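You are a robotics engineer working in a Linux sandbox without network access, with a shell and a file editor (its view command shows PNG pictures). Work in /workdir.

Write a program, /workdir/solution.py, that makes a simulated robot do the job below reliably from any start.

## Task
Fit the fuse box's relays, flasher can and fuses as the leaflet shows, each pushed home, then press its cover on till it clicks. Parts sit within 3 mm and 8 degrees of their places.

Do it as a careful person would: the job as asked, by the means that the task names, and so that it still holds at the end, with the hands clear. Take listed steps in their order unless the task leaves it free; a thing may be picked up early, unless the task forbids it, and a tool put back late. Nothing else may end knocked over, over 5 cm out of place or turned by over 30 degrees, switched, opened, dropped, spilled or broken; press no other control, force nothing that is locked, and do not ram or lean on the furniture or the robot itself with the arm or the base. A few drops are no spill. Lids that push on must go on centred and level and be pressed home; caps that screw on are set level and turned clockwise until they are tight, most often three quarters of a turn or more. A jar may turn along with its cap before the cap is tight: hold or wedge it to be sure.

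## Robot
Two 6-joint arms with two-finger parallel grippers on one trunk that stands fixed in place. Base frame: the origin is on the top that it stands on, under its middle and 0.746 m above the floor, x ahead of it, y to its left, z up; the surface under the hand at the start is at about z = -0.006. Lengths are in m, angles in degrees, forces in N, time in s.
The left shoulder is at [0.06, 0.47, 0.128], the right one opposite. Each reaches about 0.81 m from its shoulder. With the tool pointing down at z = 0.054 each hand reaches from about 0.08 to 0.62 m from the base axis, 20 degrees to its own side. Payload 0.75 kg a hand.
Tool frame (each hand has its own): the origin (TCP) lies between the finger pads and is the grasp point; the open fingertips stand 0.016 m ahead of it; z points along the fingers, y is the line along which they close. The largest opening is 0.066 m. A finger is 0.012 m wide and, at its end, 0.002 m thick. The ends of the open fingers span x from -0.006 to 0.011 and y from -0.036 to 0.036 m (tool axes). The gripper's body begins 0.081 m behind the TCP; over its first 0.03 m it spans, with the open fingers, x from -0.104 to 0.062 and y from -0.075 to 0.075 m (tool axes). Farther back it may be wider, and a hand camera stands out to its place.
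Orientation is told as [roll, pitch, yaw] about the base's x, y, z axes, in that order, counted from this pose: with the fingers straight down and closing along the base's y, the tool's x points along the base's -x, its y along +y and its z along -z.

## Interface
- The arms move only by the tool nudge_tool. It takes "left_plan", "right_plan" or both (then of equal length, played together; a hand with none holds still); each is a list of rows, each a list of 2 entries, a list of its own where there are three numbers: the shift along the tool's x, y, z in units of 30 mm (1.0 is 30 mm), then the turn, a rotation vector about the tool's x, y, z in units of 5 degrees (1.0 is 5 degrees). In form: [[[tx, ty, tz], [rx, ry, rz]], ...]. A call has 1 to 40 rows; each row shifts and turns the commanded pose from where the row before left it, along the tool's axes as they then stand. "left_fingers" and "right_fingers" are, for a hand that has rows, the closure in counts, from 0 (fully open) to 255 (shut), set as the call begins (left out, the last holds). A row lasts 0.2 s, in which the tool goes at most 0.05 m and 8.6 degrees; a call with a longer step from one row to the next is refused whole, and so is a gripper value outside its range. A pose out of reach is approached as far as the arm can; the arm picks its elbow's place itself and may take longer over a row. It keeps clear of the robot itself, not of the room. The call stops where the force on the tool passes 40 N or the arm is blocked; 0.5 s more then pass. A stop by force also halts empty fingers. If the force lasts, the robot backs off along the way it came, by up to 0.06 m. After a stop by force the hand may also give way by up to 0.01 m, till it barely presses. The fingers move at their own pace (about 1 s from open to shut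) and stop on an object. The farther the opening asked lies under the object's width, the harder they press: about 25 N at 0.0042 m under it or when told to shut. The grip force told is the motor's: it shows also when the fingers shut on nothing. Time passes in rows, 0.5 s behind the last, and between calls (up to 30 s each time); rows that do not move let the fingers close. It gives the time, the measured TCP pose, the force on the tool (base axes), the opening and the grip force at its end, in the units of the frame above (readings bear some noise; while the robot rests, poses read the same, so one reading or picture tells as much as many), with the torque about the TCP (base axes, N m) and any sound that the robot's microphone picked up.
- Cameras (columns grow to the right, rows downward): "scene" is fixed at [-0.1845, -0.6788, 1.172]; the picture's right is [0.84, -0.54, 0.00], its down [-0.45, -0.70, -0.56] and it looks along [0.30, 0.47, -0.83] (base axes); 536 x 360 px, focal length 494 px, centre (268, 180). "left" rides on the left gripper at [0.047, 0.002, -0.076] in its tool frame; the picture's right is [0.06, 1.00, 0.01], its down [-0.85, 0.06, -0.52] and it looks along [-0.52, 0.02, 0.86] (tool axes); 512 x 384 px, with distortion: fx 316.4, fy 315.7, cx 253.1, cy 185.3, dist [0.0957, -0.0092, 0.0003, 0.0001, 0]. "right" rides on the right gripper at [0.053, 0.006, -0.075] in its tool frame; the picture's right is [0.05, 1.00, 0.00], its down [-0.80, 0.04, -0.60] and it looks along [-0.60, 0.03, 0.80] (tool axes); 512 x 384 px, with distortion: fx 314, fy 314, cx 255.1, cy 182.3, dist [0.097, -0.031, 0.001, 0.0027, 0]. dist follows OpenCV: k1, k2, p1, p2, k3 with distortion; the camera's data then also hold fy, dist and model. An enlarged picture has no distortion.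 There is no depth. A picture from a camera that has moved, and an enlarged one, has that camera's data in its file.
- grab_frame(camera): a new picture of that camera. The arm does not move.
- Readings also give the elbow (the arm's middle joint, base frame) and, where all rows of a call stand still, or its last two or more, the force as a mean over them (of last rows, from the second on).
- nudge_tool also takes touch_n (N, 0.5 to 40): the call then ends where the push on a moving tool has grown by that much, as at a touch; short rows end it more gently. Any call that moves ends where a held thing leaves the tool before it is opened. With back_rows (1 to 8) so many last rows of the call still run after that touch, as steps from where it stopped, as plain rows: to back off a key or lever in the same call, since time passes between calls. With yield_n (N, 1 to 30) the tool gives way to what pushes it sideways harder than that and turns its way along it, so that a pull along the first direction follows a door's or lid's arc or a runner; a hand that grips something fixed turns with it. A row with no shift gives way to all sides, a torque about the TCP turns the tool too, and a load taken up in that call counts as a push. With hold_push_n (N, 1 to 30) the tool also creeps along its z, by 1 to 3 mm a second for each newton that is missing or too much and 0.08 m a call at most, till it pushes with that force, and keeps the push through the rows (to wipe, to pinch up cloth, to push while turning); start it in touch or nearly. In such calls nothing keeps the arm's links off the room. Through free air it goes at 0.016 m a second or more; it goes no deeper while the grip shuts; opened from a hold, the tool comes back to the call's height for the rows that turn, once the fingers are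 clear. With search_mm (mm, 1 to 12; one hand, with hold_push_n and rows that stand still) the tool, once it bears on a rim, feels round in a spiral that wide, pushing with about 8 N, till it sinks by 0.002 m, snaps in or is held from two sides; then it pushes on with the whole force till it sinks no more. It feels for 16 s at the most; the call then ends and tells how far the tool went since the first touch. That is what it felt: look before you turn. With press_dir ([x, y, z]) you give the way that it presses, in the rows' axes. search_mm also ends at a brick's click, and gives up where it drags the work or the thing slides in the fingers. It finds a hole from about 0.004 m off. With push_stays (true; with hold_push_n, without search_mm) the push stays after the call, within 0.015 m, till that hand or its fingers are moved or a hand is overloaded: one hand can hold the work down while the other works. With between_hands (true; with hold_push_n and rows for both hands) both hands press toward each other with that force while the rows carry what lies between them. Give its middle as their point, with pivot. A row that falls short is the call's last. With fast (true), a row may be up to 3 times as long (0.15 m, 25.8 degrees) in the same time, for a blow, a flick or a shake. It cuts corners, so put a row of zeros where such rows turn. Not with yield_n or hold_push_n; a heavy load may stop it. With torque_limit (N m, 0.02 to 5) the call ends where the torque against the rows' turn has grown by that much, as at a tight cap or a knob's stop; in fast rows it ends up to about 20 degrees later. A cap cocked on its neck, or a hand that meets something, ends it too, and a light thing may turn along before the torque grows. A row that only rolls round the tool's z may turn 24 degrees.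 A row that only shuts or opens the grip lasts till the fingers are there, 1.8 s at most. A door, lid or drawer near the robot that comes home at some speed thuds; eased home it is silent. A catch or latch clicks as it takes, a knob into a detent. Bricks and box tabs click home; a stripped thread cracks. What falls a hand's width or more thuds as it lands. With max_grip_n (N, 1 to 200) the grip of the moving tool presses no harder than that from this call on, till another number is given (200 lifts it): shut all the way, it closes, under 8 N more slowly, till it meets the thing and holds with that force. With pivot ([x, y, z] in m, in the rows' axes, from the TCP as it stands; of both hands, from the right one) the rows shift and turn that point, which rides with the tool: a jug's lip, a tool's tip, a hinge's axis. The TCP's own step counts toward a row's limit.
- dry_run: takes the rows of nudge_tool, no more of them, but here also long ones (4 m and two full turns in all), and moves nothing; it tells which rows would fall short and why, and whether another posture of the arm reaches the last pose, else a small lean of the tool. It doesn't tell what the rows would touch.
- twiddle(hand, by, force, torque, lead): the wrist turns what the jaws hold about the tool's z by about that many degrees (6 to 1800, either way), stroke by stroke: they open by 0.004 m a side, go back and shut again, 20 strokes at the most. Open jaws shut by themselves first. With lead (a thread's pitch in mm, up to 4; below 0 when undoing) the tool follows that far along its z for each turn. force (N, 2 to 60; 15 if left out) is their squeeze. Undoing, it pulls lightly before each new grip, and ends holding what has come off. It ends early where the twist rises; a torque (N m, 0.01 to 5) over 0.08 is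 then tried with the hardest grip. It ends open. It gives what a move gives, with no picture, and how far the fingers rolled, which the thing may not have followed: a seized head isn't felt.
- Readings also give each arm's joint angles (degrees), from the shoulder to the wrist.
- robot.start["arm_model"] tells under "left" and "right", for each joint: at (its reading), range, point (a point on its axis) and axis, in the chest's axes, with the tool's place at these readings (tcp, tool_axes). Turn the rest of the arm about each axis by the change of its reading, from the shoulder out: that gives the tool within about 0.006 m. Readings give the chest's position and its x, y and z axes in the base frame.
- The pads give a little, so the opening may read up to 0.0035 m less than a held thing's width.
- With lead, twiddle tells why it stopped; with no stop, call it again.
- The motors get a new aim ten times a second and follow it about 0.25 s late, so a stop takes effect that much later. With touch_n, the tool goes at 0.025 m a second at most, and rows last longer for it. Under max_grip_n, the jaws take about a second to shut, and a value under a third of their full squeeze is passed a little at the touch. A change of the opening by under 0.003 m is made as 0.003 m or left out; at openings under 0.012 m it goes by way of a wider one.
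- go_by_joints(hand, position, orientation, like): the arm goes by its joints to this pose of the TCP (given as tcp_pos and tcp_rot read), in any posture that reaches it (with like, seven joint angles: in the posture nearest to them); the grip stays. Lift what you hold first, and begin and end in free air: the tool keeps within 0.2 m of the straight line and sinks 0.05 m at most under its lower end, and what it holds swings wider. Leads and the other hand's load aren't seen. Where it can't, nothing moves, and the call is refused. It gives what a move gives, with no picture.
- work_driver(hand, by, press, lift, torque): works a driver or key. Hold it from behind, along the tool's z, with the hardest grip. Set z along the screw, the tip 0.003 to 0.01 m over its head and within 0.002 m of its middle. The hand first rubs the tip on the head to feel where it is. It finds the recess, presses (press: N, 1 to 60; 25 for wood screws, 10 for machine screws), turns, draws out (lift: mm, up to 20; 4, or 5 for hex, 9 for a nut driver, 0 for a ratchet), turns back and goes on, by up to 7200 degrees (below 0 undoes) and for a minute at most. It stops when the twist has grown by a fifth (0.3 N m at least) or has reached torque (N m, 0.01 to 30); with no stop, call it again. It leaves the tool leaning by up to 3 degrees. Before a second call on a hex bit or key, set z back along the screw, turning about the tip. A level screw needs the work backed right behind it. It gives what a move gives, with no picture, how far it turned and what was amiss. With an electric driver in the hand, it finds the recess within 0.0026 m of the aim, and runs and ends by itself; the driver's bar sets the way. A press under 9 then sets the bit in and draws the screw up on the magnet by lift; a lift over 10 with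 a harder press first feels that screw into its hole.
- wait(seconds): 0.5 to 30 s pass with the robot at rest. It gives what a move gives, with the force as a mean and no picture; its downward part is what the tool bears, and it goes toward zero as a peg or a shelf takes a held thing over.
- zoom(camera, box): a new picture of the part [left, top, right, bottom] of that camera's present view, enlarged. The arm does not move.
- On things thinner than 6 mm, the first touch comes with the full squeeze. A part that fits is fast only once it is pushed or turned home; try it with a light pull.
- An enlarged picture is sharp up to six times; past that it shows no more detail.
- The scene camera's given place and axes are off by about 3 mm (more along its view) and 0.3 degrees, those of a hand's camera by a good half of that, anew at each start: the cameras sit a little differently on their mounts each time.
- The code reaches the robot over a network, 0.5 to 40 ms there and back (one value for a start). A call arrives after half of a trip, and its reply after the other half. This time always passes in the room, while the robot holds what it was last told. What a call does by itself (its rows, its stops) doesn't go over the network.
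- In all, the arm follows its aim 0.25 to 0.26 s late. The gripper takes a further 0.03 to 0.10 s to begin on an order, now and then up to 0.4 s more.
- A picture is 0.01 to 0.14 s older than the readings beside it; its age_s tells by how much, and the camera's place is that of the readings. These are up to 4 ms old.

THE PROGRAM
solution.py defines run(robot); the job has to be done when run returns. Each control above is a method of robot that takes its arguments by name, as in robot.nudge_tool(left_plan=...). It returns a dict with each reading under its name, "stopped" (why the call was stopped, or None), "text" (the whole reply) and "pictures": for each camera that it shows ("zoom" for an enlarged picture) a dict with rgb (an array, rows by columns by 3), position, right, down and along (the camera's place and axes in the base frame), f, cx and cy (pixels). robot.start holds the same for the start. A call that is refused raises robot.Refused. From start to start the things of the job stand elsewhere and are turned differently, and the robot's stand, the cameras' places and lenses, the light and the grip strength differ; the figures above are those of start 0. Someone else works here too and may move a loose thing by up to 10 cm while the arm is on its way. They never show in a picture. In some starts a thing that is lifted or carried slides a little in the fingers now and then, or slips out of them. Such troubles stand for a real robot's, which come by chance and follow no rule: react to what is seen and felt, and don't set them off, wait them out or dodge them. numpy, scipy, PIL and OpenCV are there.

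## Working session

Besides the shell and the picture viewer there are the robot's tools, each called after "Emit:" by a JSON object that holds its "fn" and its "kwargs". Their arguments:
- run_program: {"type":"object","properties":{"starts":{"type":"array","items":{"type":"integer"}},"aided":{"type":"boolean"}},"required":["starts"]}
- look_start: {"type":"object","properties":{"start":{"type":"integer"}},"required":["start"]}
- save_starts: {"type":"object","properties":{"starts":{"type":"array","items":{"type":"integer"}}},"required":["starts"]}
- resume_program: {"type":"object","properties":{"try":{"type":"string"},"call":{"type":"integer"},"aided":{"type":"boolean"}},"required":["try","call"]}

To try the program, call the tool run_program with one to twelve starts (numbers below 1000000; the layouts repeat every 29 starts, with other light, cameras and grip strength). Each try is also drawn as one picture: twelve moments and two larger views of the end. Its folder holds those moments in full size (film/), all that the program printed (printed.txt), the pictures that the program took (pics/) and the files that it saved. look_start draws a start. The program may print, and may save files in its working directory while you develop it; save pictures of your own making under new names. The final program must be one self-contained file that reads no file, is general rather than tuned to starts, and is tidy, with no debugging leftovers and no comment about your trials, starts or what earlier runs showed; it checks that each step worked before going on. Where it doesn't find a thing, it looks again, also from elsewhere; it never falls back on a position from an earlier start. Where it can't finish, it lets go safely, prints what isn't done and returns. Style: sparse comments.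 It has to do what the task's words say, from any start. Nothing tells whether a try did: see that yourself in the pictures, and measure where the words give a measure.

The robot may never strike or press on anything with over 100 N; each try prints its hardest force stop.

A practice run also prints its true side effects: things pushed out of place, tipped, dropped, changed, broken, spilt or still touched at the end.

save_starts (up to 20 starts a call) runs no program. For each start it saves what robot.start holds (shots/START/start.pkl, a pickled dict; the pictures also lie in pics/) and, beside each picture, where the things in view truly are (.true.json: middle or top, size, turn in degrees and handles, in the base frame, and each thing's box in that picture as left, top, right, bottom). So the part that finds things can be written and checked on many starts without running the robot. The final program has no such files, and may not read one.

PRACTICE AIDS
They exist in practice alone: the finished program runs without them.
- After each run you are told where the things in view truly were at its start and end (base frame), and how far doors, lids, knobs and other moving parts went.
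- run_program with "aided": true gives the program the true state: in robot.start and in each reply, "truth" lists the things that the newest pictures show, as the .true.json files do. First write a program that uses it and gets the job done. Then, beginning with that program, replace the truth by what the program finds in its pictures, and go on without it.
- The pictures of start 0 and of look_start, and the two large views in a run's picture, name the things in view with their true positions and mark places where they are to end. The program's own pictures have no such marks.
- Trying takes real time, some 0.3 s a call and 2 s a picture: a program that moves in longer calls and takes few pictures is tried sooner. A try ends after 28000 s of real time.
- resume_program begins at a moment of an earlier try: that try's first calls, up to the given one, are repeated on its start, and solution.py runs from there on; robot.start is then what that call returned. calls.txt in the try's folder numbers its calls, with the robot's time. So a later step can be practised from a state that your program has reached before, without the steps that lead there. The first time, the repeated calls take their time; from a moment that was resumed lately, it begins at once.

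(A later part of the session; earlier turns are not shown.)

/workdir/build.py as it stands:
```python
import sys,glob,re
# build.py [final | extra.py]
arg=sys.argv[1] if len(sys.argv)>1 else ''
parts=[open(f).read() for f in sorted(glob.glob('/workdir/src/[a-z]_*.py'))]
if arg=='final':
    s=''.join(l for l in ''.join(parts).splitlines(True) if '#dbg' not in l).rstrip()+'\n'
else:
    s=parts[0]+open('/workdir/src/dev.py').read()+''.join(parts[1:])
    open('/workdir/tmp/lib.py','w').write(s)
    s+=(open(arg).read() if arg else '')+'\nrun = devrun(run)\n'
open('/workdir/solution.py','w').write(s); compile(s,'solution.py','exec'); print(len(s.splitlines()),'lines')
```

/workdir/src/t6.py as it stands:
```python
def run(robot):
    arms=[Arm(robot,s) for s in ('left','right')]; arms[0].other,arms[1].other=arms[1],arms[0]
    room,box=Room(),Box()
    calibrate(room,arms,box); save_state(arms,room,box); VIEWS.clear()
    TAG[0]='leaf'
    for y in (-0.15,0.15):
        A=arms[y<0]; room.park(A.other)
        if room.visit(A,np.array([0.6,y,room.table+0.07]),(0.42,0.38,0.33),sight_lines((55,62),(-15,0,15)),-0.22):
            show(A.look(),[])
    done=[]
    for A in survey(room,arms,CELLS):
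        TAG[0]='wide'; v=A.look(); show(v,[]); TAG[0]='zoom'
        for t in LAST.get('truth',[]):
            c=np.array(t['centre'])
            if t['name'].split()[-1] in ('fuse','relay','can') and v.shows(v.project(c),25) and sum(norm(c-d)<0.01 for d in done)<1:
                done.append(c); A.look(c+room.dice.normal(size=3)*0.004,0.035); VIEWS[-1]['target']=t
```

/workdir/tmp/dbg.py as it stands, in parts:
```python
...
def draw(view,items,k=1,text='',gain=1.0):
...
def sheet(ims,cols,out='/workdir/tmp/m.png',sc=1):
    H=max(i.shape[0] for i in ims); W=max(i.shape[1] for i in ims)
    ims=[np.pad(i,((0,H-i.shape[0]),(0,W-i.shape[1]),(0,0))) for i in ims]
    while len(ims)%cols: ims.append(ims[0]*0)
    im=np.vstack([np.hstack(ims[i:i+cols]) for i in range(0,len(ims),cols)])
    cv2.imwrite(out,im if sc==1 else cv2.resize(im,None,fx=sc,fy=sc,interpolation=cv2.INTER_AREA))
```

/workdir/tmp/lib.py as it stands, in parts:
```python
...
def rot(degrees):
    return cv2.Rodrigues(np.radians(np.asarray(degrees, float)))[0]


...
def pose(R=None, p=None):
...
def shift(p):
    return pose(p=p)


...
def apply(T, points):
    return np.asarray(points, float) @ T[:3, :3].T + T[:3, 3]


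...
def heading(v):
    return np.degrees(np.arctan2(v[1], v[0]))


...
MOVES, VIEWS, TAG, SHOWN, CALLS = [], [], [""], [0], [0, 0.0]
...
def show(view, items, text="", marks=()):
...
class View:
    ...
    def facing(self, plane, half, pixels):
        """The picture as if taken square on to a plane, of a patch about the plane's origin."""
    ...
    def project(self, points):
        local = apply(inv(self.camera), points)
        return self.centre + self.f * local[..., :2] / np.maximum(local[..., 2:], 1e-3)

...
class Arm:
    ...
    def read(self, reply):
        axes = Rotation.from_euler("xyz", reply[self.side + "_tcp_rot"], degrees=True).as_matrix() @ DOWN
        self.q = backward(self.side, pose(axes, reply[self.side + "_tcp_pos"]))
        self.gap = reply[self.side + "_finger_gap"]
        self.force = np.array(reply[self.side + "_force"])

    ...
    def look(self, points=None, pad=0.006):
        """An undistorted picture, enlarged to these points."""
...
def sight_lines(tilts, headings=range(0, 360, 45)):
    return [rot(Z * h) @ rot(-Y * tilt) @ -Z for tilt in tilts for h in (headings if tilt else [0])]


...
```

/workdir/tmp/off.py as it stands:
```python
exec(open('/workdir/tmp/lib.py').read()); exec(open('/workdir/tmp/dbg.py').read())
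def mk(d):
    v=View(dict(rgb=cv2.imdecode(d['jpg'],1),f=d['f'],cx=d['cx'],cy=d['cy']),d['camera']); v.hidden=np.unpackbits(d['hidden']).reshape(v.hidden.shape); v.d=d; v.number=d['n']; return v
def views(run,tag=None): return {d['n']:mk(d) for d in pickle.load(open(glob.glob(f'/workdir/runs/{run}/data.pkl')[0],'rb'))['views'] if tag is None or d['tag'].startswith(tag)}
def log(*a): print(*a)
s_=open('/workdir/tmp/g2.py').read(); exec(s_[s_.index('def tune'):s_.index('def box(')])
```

View /workdir/tmp/m.png

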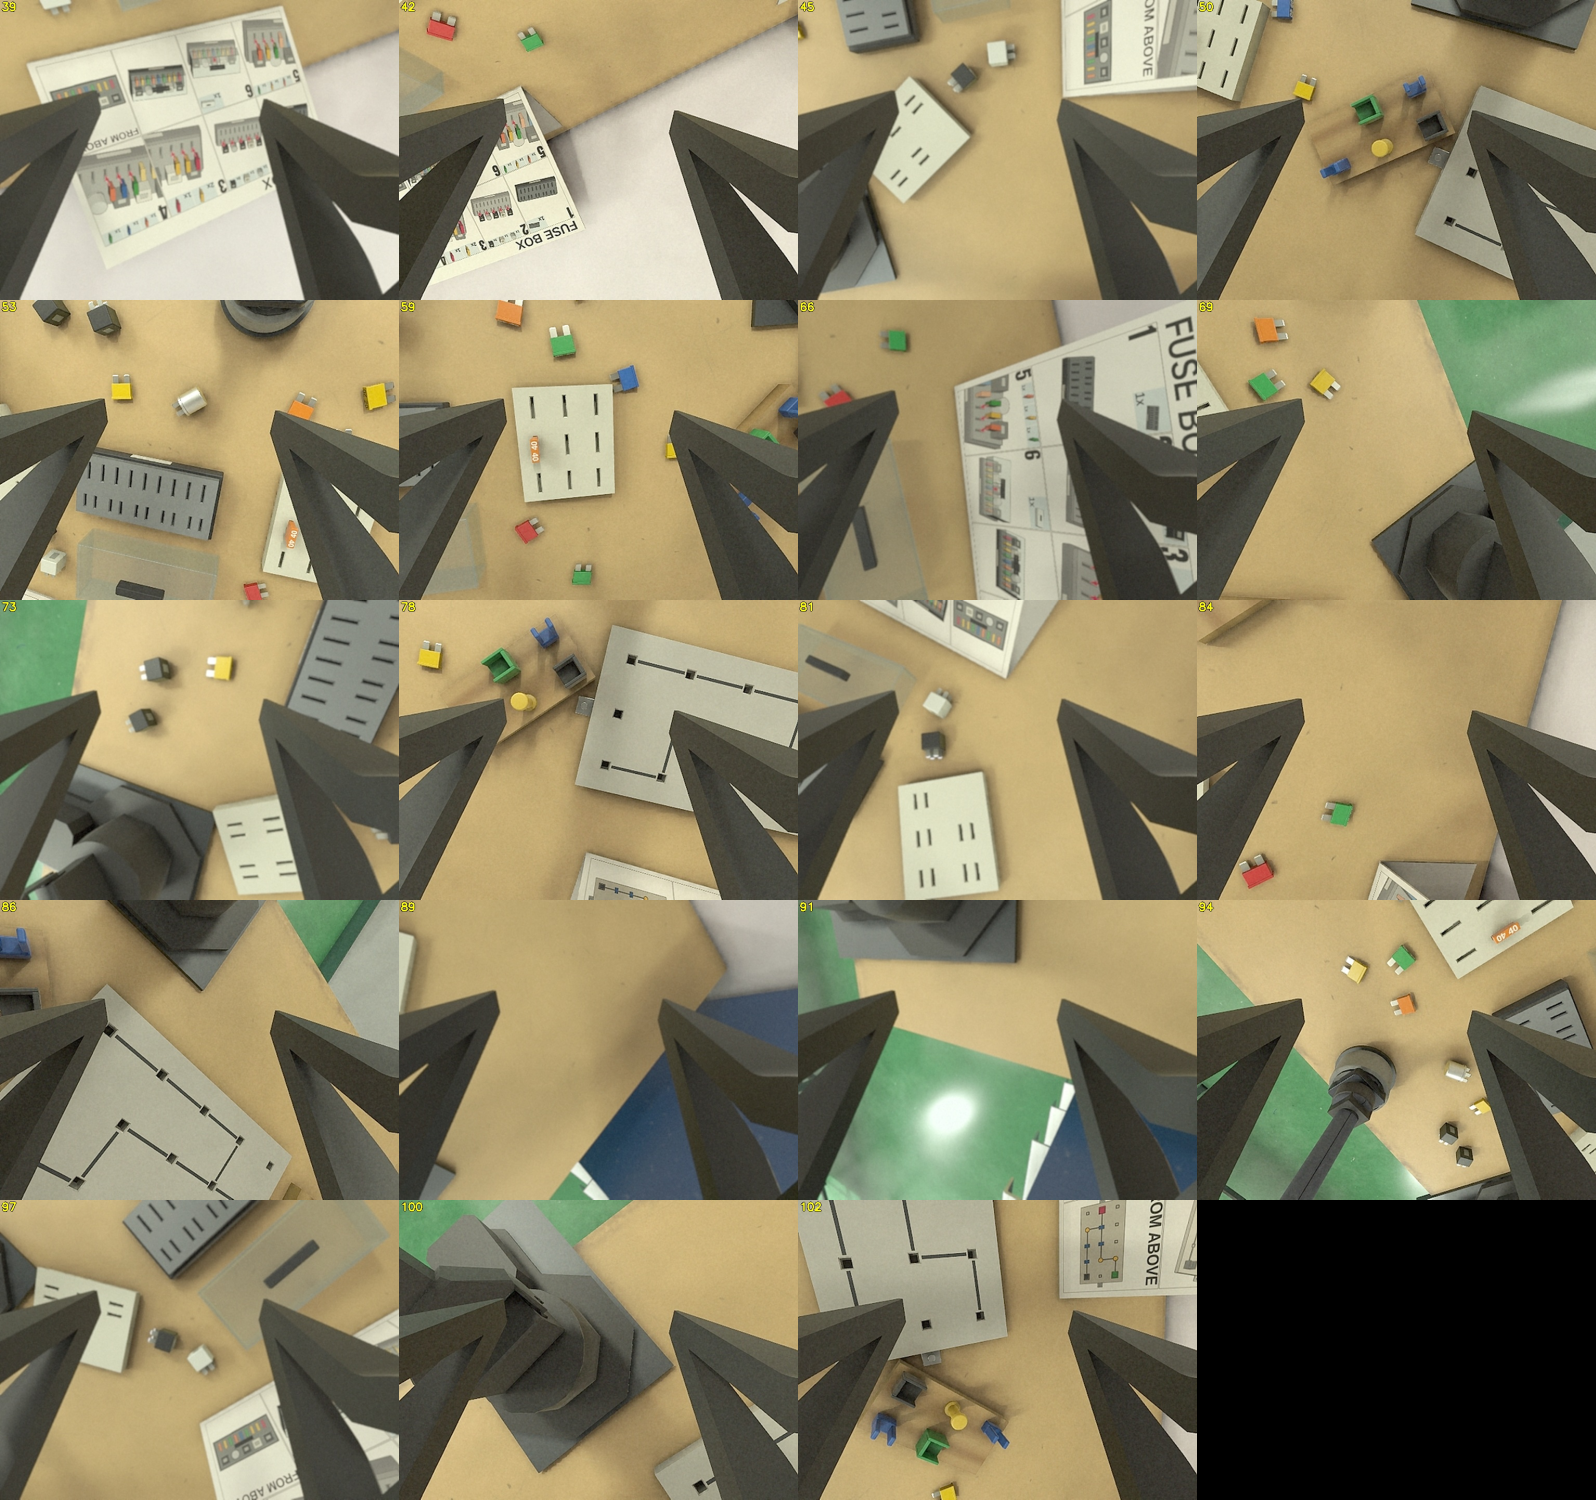

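```bash
cd /workdir && python - <<'E'
s=open('src/t6.py').read()
s=s.replace("""    for y in (-0.15,0.15):""","""    for y in (-0.28,-0.1,0.1):""").replace("""(0.42,0.38,0.33),sight_lines((55,62),(-15,0,15)),-0.22):
            show(A.look(),[])""","""(0.48,0.43,0.38,0.33),sight_lines((52,60),(-15,0,15)),-0.25):
            show(A.look(),[])
            if y==-0.1:
                TAG[0]='zleaf'
                for dy in (-0.2,0,0.2): show(A.look([0.58,y+dy,0.04],0.1),[])
                TAG[0]='leaf'""")
open('src/t6.py','w').write(s)
E
python build.py src/t6.py
```

```text
1325 lines
```

Emit:
{"fn": "run_program", "kwargs": {"starts": [5,6,14,17,19,26], "aided": true}}

```text
start 5: the program ran to its end; ended at 161 s after 104 calls; force stops 0; side effects: none; picture: runs/017_start5/film.png
truly, at the start (base frame, m): fuse box middle [0.257, -0.015, 0.006], turned -89.0 degrees; red fuse middle [0.464, 0.111, -0.005], turned -102.0 degrees; yellow fuse middle [0.386, 0.149, -0.005], turned -101.0 degrees; yellow fuse middle [0.212, 0.278, -0.005], turned -5.0 degrees; green fuse middle [0.489, 0.025, -0.005], turned -80.0 degrees; blue fuse middle [0.333, 0.354, -0.005], turned 89.0 degrees; orange fuse middle [0.259, 0.28, -0.005], turned 112.0 degrees; green fuse middle [0.116, 0.163, -0.005], turned 102.0 degrees; yellow fuse middle [0.451, 0.196, -0.005], turned -74.0 degrees; orange fuse middle [0.199, 0.153, -0.005], turned 32.0 degrees; black relay middle [0.418, -0.221, 0.005], turned 135.0 degrees; black relay middle [0.132, -0.002, 0.005], turned -155.0 degrees; flasher can middle [0.127, -0.128, 0.005], turned 3.0 degrees; black relay middle [0.367, -0.275, 0.005], turned -96.0 degrees; fuse box cover middle [0.394, -0.024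, 0.021], turned -88.0 degrees; fuse block middle [0.303, 0.191, 0.001], turned -95.0 degrees
truly, at the end (base frame, m): fuse box middle [0.257, -0.015, 0.006], turned -89.0 degrees; red fuse middle [0.464, 0.111, -0.005], turned -102.0 degrees; yellow fuse middle [0.386, 0.149, -0.005], turned -101.0 degrees; yellow fuse middle [0.212, 0.278, -0.005], turned -5.0 degrees; green fuse middle [0.489, 0.025, -0.005], turned -80.0 degrees; blue fuse middle [0.333, 0.354, -0.005], turned 89.0 degrees; orange fuse middle [0.259, 0.28, -0.005], turned 112.0 degrees; green fuse middle [0.116, 0.163, -0.005], turned 102.0 degrees; yellow fuse middle [0.451, 0.196, -0.005], turned -74.0 degrees; orange fuse middle [0.199, 0.153, -0.005], turned 32.0 degrees; black relay middle [0.132, -0.002, 0.005], turned -155.0 degrees; flasher can middle [0.127, -0.128, 0.005], turned 3.0 degrees; black relay middle [0.367, -0.275, 0.005], turned -96.0 degrees; fuse box cover middle [0.394, -0.024, 0.021], turned -88.0 degrees; routing fork middle [0.327, 0.42, 0.03], turned -70.0 degrees; black connector holder middle [0.309, 0.472, 0.02], turned 20.0 degrees

start 6: the program ran to its end; ended at 187 s after 109 calls; force stops 0; side effects: none; picture: runs/017_start6/film.png
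truly, at the start (base frame, m): fuse box middle [0.201, 0.002, 0.01], turned -148.0 degrees; red fuse middle [0.47, 0.133, -0.001], turned -174.0 degrees; yellow fuse middle [0.496, 0.057, -0.001], turned -44.0 degrees; green fuse middle [0.278, 0.26, -0.001], turned -108.0 degrees; blue fuse middle [0.41, 0.125, -0.001], turned 116.0 degrees; orange fuse middle [0.385, 0.256, -0.001], turned -59.0 degrees; green fuse middle [0.493, -0.097, -0.001], turned 50.0 degrees; yellow fuse middle [0.182, 0.183, -0.001], turned 48.0 degrees; orange fuse middle [0.466, 0.262, -0.001], turned -116.0 degrees; black relay middle [0.464, -0.171, 0.009], turned 18.0 degrees; white relay middle [0.103, -0.139, 0.009], turned 32.0 degrees; black relay middle [0.012, -0.13, 0.009], turned -35.0 degrees; flasher can middle [0.293, -0.323, 0.009], turned 173.0 degrees; black relay middle [0.377, -0.187, 0.009], turned -166.0 degrees; fuse box cover middle [0.39, -0.055, 0.025], turned -95.0 degrees; routing fork middle [0.364, 0.403, 0.033], turned -86.0 degrees
truly, at the end (base frame, m): fuse box middle [0.201, 0.002, 0.01], turned -148.0 degrees; red fuse middle [0.47, 0.133, -0.001], turned -174.0 degrees; green fuse middle [0.278, 0.26, -0.001], turned -108.0 degrees; blue fuse middle [0.41, 0.125, -0.001], turned 116.0 degrees; orange fuse middle [0.385, 0.256, -0.001], turned -59.0 degrees; yellow fuse middle [0.182, 0.183, -0.001], turned 48.0 degrees; orange fuse middle [0.466, 0.262, -0.001], turned -116.0 degrees; black relay middle [0.464, -0.171, 0.009], turned 18.0 degrees; white relay middle [0.103, -0.139, 0.009], turned 32.0 degrees; black relay middle [0.012, -0.13, 0.009], turned -35.0 degrees; flasher can middle [0.293, -0.323, 0.009], turned 173.0 degrees; black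 relay middle [0.377, -0.187, 0.009], turned -166.0 degrees; fuse box cover middle [0.39, -0.055, 0.025], turned -95.0 degrees; relay block middle [0.255, -0.237, 0.005], turned -97.0 degrees; black connector holder middle [0.36, 0.457, 0.024], turned 4.0 degrees; corner post middle [0.43, 0.462, 0.033], turned -86.0 degrees

start 14: the program ran to its end; ended at 181 s after 112 calls; force stops 0; side effects: none; picture: runs/017_start14/film.png
truly, at the start (base frame, m): fuse box middle [0.292, -0.022, 0.013], turned -93.0 degrees; red fuse middle [0.42, 0.243, 0.002], turned -58.0 degrees; yellow fuse middle [0.131, -0.035, 0.002], turned 23.0 degrees; yellow fuse middle [0.523, 0.002, 0.002], turned 141.0 degrees; green fuse middle [0.284, 0.285, 0.002], turned -103.0 degrees; blue fuse middle [0.571, 0.061, 0.002], turned 59.0 degrees; orange fuse middle [0.14, 0.177, 0.002], turned -118.0 degrees; green fuse middle [0.124, 0.038, 0.002], turned -157.0 degrees; yellow fuse middle [0.476, 0.177, 0.002], turned -114.0 degrees; orange fuse middle [0.177, 0.27, 0.002], turned -163.0 degrees; black relay middle [0.345, -0.359, 0.012], turned 138.0 degrees; white relay middle [0.392, -0.194, 0.012], turned -167.0 degrees; black relay middle [0.174, -0.16, 0.012], turned 89.0 degrees; flasher can middle [0.476, -0.154, 0.012], turned 76.0 degrees; black relay middle [0.465, -0.238, 0.012], turned 60.0 degrees; fuse box cover middle [0.42, -0.046, 0.028], turned -103.0 degrees
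truly, at the end (base frame, m): fuse box middle [0.292, -0.022, 0.013], turned -93.0 degrees; red fuse middle [0.42, 0.243, 0.002], turned -58.0 degrees; yellow fuse middle [0.131, -0.035, 0.002], turned 23.0 degrees; yellow fuse middle [0.523, 0.002, 0.002], turned 141.0 degrees; green fuse middle [0.284, 0.285, 0.002], turned -103.0 degrees; blue fuse middle [0.571, 0.061, 0.002], turned 59.0 degrees; orange fuse middle [0.14, 0.177, 0.002], turned -118.0 degrees; green fuse middle [0.124, 0.038, 0.002], turned -157.0 degrees; yellow fuse middle [0.476, 0.177, 0.002], turned -114.0 degrees; orange fuse middle [0.177, 0.27, 0.002], turned -163.0 degrees; black relay middle [0.345, -0.359, 0.012], turned 138.0 degrees; white relay middle [0.392, -0.194, 0.012], turned -167.0 degrees; black relay middle [0.174, -0.16, 0.012], turned 89.0 degrees; flasher can middle [0.476, -0.154, 0.012], turned 76.0 degrees; black relay middle [0.465, -0.238, 0.012], turned 60.0 degrees; fuse box cover middle [0.42, -0.046, 0.028], turned -103.0 degrees

start 17: the program ran to its end; ended at 180 s after 114 calls; force stops 0; side effects: none; picture: runs/017_start17/film.png
truly, at the start (base frame, m): fuse box middle [0.282, -0.239, 0.012], turned -158.0 degrees; red fuse middle [0.309, 0.065, 0.001], turned -2.0 degrees; yellow fuse middle [0.445, -0.055, 0.001], turned -175.0 degrees; yellow fuse middle [0.229, 0.012, 0.001], turned 15.0 degrees; green fuse middle [0.116, -0.128, 0.001], turned 3.0 degrees; blue fuse middle [0.034, -0.135, 0.001], turned 95.0 degrees; orange fuse middle [0.378, 0.101, 0.001], turned 172.0 degrees; green fuse middle [0.383, -0.067, 0.001], turned -111.0 degrees; yellow fuse middle [0.212, -0.379, 0.001], turned -176.0 degrees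; orange fuse middle [0.075, 0.028, 0.001], turned 127.0 degrees; black relay middle [0.277, -0.374, 0.011], turned 149.0 degrees; white relay middle [0.265, -0.546, 0.011], turned -71.0 degrees; black relay middle [0.507, -0.402, 0.011], turned -159.0 degrees; flasher can middle [0.538, -0.467, 0.012], turned -143.0 degrees; black relay middle [0.365, -0.339, 0.011], turned -162.0 degrees; fuse box cover middle [0.464, -0.245, 0.028], turned 96.0 degrees
truly, at the end (base frame, m): fuse box middle [0.282, -0.239, 0.012], turned -158.0 degrees; red fuse middle [0.309, 0.065, 0.001], turned -2.0 degrees; yellow fuse middle [0.445, -0.055, 0.001], turned -175.0 degrees; yellow fuse middle [0.229, 0.012, 0.001], turned 15.0 degrees; green fuse middle [0.116, -0.128, 0.001], turned 3.0 degrees; blue fuse middle [0.034, -0.135, 0.001], turned 95.0 degrees; orange fuse middle [0.378, 0.101, 0.001], turned 172.0 degrees; green fuse middle [0.383, -0.067, 0.001], turned -111.0 degrees; yellow fuse middle [0.212, -0.379, 0.001], turned -176.0 degrees; orange fuse middle [0.075, 0.028, 0.001], turned 127.0 degrees; black relay middle [0.277, -0.374, 0.011], turned 149.0 degrees; white relay middle [0.265, -0.546, 0.011], turned -71.0 degrees; black relay middle [0.507, -0.402, 0.011], turned -159.0 degrees; flasher can middle [0.538, -0.467, 0.012], turned -143.0 degrees; black relay middle [0.365, -0.339, 0.011], turned -162.0 degrees; fuse box cover middle [0.464, -0.245, 0.028], turned 96.0 degrees

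start 19: the program ran to its end; ended at 158 s after 104 calls; force stops 0; side effects: none; picture: runs/017_start19/film.png
truly, at the start (base frame, m): fuse box middle [0.203, -0.176, 0.008], turned -85.0 degrees; red fuse middle [0.355, -0.244, -0.002], turned -52.0 degrees; yellow fuse middle [0.472, -0.001, -0.002], turned 162.0 degrees; blue fuse middle [0.338, 0.178, -0.002], turned -67.0 degrees; orange fuse middle [0.175, -0.014, -0.002], turned 14.0 degrees; green fuse middle [0.416, -0.002, -0.002], turned -43.0 degrees; yellow fuse middle [0.286, -0.094, -0.002], turned 168.0 degrees; orange fuse middle [0.416, 0.16, -0.002], turned -50.0 degrees; black relay middle [0.467, -0.397, 0.008], turned -65.0 degrees; white relay middle [0.22, -0.426, 0.008], turned 97.0 degrees; black relay middle [0.282, -0.159, 0.008], turned -70.0 degrees; flasher can middle [0.327, -0.097, 0.008], turned 155.0 degrees; black relay middle [0.128, -0.3, 0.008], turned -127.0 degrees; fuse box cover middle [0.43, -0.182, 0.023], turned -81.0 degrees; fuse block middle [0.309, 0.035, 0.004], turned 83.0 degrees; green connector holder middle [0.292, 0.266, 0.022], turned 6.0 degrees
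truly, at the end (base frame, m): fuse box middle [0.203, -0.176, 0.008], turned -85.0 degrees; red fuse middle [0.355, -0.244, -0.002], turned -52.0 degrees; yellow fuse middle [0.472, -0.001, -0.002], turned 162.0 degrees; green fuse middle [0.088, 0.019, -0.002], turned 177.0 degrees; blue fuse middle [0.338, 0.178, -0.002], turned -67.0 degrees; orange fuse middle [0.175, -0.014, -0.002], turned 14.0 degrees; green fuse middle [0.416, -0.002, -0.002], turned -43.0 degrees; yellow fuse middle [0.286, -0.094, -0.002], turned 168.0 degrees; orange fuse middle [0.416, 0.16, -0.002], turned -50.0 degrees; black relay middle [0.467, -0.397, 0.008], turned -65.0 degrees; white relay middle [0.22, -0.426, 0.008], turned 97.0 degrees; black relay middle [0.282, -0.159, 0.008], turned -70.0 degrees; flasher can middle [0.327, -0.097, 0.008], turned 155.0 degrees; black relay middle [0.128, -0.3, 0.008], turned -127.0 degrees; fuse box cover middle [0.43, -0.182, 0.023], turned -81.0 degrees; corner post middle [0.287, 0.317, 0.03], turned -84.0 degrees

start 26: the program ran to its end; ended at 173 s after 107 calls; force stops 0; side effects: none; picture: runs/017_start26/film.png
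truly, at the start (base frame, m): fuse box middle [0.236, -0.01, 0.013], turned -99.0 degrees; red fuse middle [0.237, 0.13, 0.002], turned 151.0 degrees; yellow fuse middle [0.119, -0.033, 0.002], turned -147.0 degrees; yellow fuse middle [0.092, 0.096, 0.002], turned -80.0 degrees; green fuse middle [0.389, 0.287, 0.002], turned -16.0 degrees; blue fuse middle [0.166, 0.265, 0.002], turned -92.0 degrees; orange fuse middle [0.337, 0.048, 0.002], turned -144.0 degrees; green fuse middle [0.329, 0.268, 0.003], turned -93.0 degrees; yellow fuse middle [0.268, 0.322, 0.002], turned 150.0 degrees; orange fuse middle [0.324, 0.302, 0.002], turned -142.0 degrees; white relay middle [0.137, 0.062, 0.012], turned 98.0 degrees; black relay middle [0.272, -0.319, 0.012], turned -14.0 degrees; flasher can middle [0.326, -0.099, 0.013], turned 99.0 degrees; black relay middle [0.33, -0.027, 0.012], turned 132.0 degrees; fuse box cover middle [0.452, 0.112, 0.029], turned -101.0 degrees; fuse block middle [0.305, 0.193, 0.008], turned -103.0 degrees
truly, at the end (base frame, m): fuse box middle [0.236, -0.01, 0.013], turned -99.0 degrees; red fuse middle [0.237, 0.13, 0.002], turned 151.0 degrees; yellow fuse middle [0.119, -0.033, 0.002], turned -147.0 degrees; yellow fuse middle [0.092, 0.096, 0.002], turned -80.0 degrees; green fuse middle [0.389, 0.287, 0.002], turned -16.0 degrees; blue fuse middle [0.166, 0.265, 0.002], turned -92.0 degrees; orange fuse middle [0.337, 0.048, 0.002], turned -144.0 degrees; green fuse middle [0.329, 0.268, 0.003], turned -93.0 degrees; yellow fuse middle [0.268, 0.322, 0.002], turned 150.0 degrees; orange fuse middle [0.324, 0.302, 0.002], turned -142.0 degrees; black relay middle [0.169, -0.338, 0.012], turned -28.0 degrees; white relay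 middle [0.137, 0.062, 0.012], turned 98.0 degrees; black relay middle [0.272, -0.319, 0.012], turned -14.0 degrees; flasher can middle [0.326, -0.099, 0.013], turned 99.0 degrees; black relay middle [0.33, -0.027, 0.012], turned 132.0 degrees; fuse box cover middle [0.452, 0.112, 0.029], turned -101.0 degrees
```

```bash
cd /workdir; grep "calib \[" runs/017*/log.txt | sed 's/.*start\([0-9]*\).*rms/\1/'; cat > tmp/l1.py <<'E'
exec(open('tmp/off.py').read())
ims=[]
for s in (5,6,14,17,19,26):
    V=list(views(f'017_start{s}','leaf').values())+list(views(f'017_start{s}','zleaf').values())[:1]
    ims+=[draw(v,[],1,f'{s} {v.number} {v.camera[:3,3].round(2)}') for v in V]+[np.zeros((384,512,3),np.uint8)]*(4-len(V))
sheet(ims,4,sc=0.78)
E
python tmp/l1.py
```

```text
14 [1.03 8.07 1.24 1.2  1.54 0.86] 16 [0.11 0.14 0.21 0.09 0.14 0.12] box [298.65 -15.6   27.24] -92.1483 0.9378 -0.0009
17 [0.57 0.64 0.67 1.42 1.05 0.67] 17 [0.08 0.15 0.08 0.04 0.12 0.09] box [ 283.94 -238.79   29.01] -157.7684 0.9852 -0.0006
19 [0.54 0.76 0.57 0.67 0.51 0.4 ] 17 [0.12 0.15 0.24 0.05 0.07 0.17] box [ 205.15 -177.27   23.18] -84.4335 0.9261 -0.0046
26 [0.53 0.52 0.43 0.8  0.81 0.35] 17 [0.15 0.19 0.08 0.05 0.08 0.11] box [232.62  -9.34  27.43] -98.8638 0.9857 -0.0021
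5 [0.74 0.85 0.83 1.04 1.72 0.97] 17 [0.24 0.16 0.11 0.09 0.18 0.15] box [247.86 -14.56  17.69] -88.7231 0.956 -0.011
6 [0.86 0.76 0.82 1.31 0.66 0.36] 17 [0.07 0.18 0.18 0.05 0.09 0.1 ] box [197.82   2.65  25.24] -147.8419 0.9367 -0.0029
```

View /workdir/tmp/m.png

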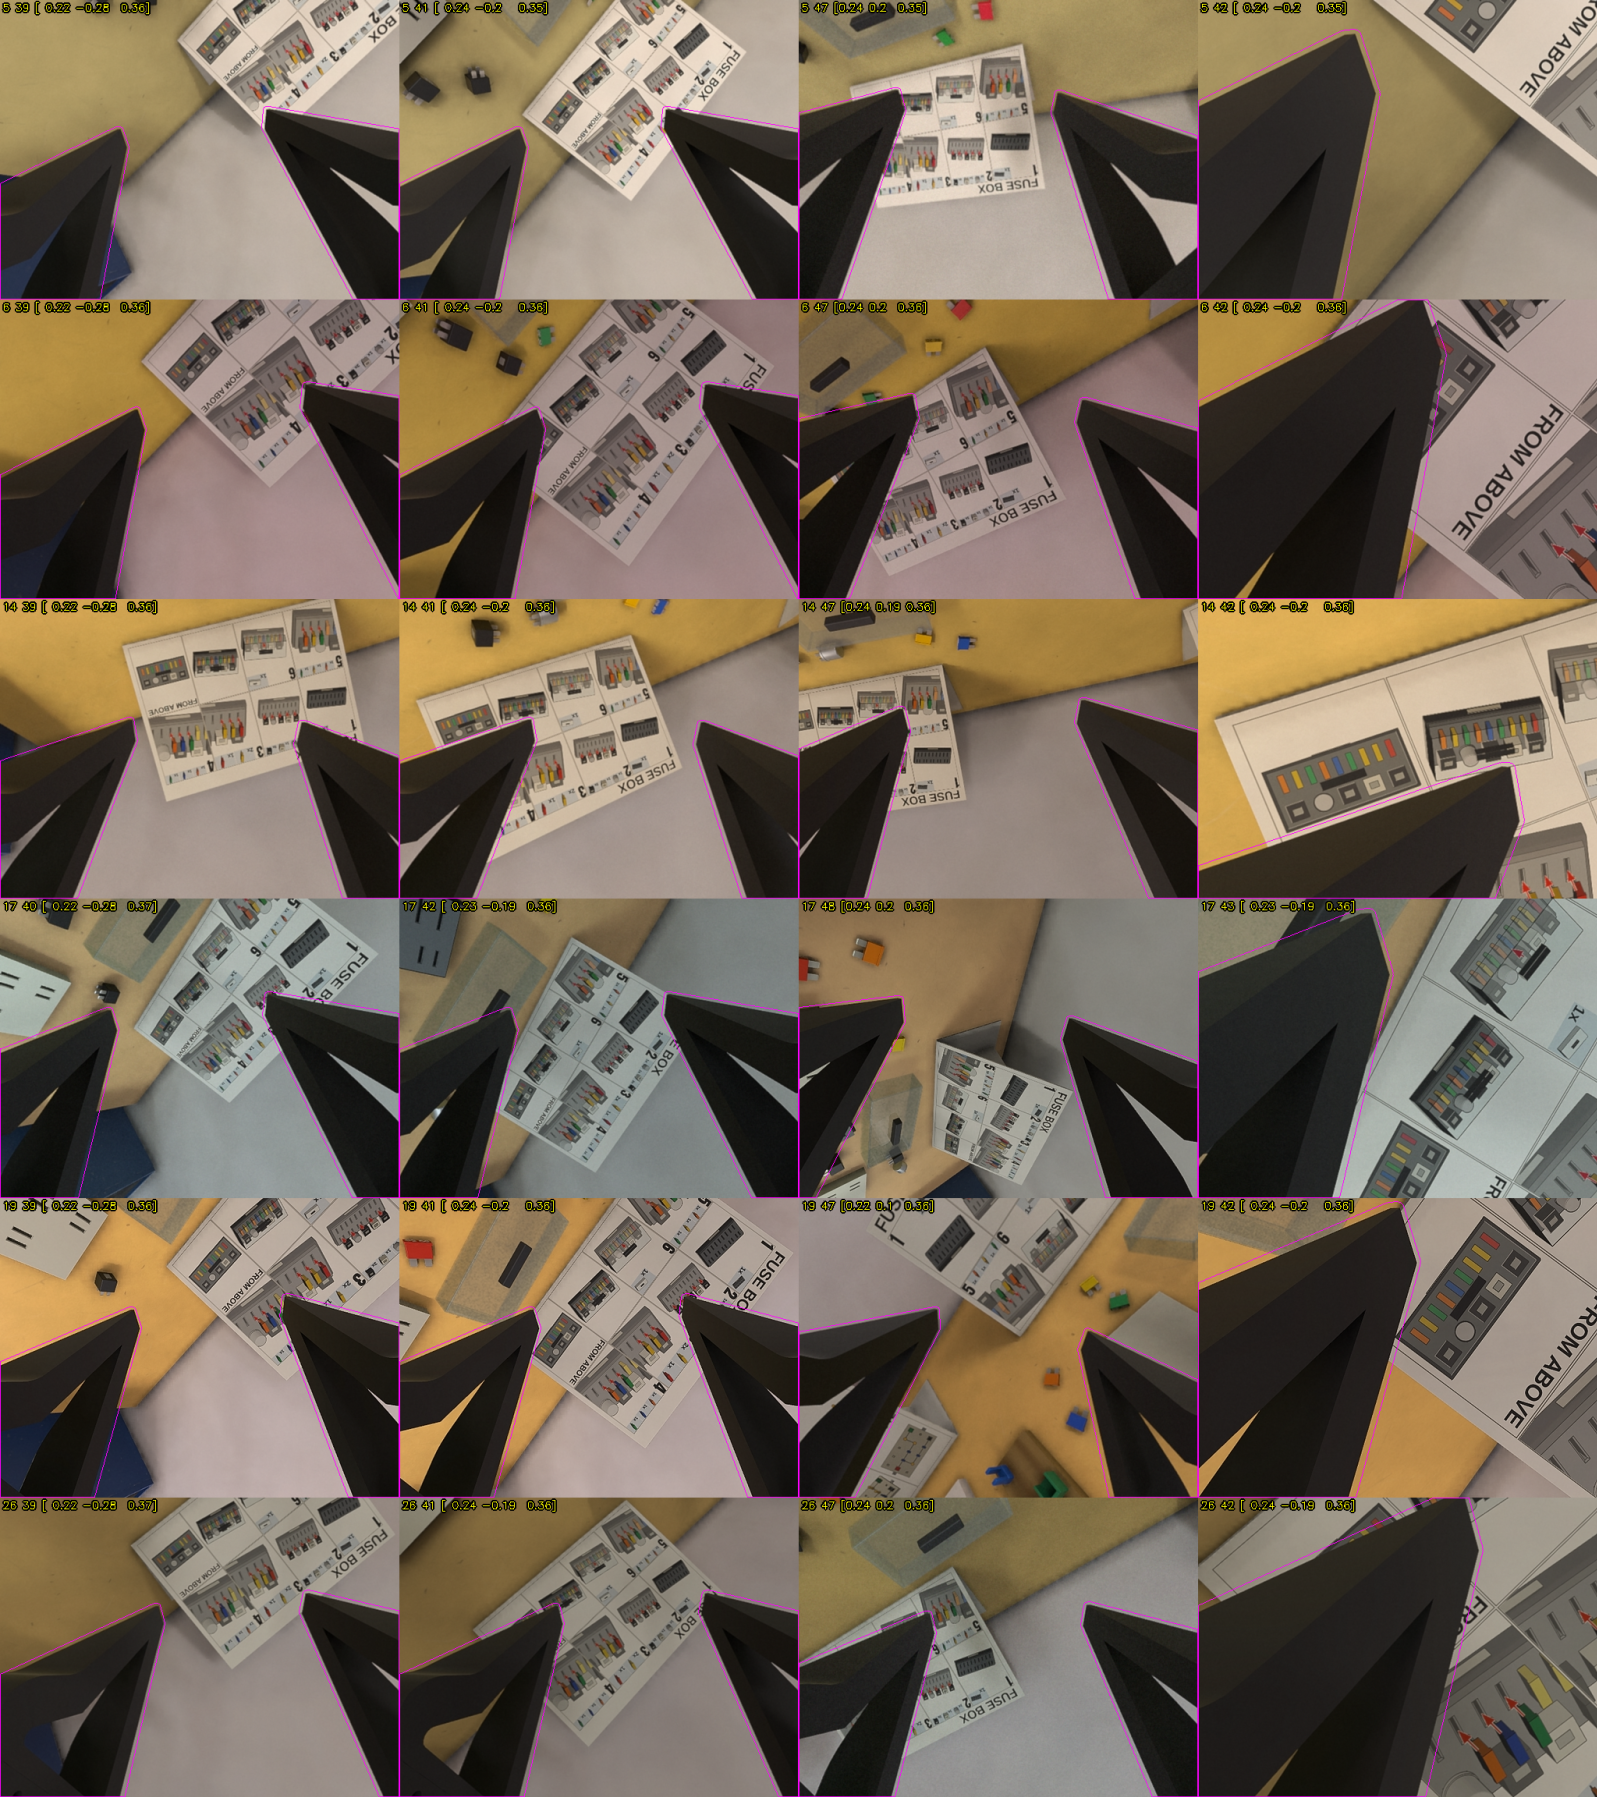

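```bash
cd /workdir && cat > tmp/l2.py <<'E'
exec(open('tmp/off.py').read())
from scipy.optimize import least_squares
D={(17,48,2,3):dict(BL=(936,1038),TL=(1073,1090),TR=(1017,1185),BR=(932,1143)),(17,42,1,3):dict(BL=(572,938),TR=(585,1172),BR=(494,1110)),(14,41,1,2):dict(BL=(632,635),BR=(416,697),TL=(682,768)),(5,47,2,0):dict(BL=(1023,45),TL=(1044,188),TR=(879,209),BR=(851,85)),(6,47,2,1):dict(BL=(985,348),TL=(1066,500),TR=(890,575)),(19,41,1,4):dict(TL=(794,1250),TR=(645,1447),BR=(526,1358)),(26,41,1,5):dict(BL=(624,1500),TR=(586,1746),BR=(474,1630))}
C=dict(BL=(-.5,0),BR=(.5,0),TL=(-.5,1),TR=(.5,1)); ims=[]
for (s,n,c,r),pts in D.items():
    V=views(f'017_start{s}'); v=V[n]; S=pickle.load(open(f'runs/017_start{s}/state.pkl','rb'))
    def frame(x): return pose(rot(Z*(x[2]-90))@rot(X*x[3]),(x[0],x[1],S['table']))
    def res(x): return np.ravel([v.project(apply(frame(x),[C[k][0]*x[4],C[k][1]*x[5],0]))-((np.array(p)+.5)/0.78-.5-[512*c,384*r]) for k,p in pts.items()])
    o=least_squares(res,[0.55,0,0,60,0.3,0.2]); print(s,n,(o.x*[1000,1000,1,1,1000,1000]).round(1),np.abs(o.fun).max().round(1),S['box'][1].round(3), heading(o.x[:2]))
    if (s,n) in ((14,41),(17,42)):
        P=frame(o.x)@shift([0,o.x[5]/2,0]); im=v.facing(P,(0.175,0.125),4000).rgb
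        for z in V.values():
            if z.d['tag']=='zleaf': f=z.facing(P,(0.175,0.125),4000); im[f.hidden==0]=f.rgb[f.hidden==0]
        ims.append(im[...,::-1])
sheet(ims,1)
E
python tmp/l2.py
```

```text
17 48 [ 593.9 -250.    14.8   62.2  413.4  294.5] 2.8 0.985 -22.828780805411707
17 42 [ 612.8 -259.2   18.9   65.7  438.9  264.9] 0.0 0.985 -22.928314822370265
14 41 [ 572.5 -181.6  -12.3   59.8  396.1  284.2] 0.0 0.938 -17.603116978277576
5 47 [533.7 -37.3  -2.9  59.4 389.  284.1] 2.2 0.956 -4.002895389069815
6 47 [ 539.1 -121.9   -6.5   52.2  492.3  350.4] 0.0 0.937 -12.7395285408912
19 41 [600.4 -68.5   3.9  61.8 505.3 318.5] 0.0 0.926 -6.5046186081200545
26 41 [ 507.8 -122.3  -12.2   66.   394.5  276.4] 0.0 0.986 -13.547175592189094
```

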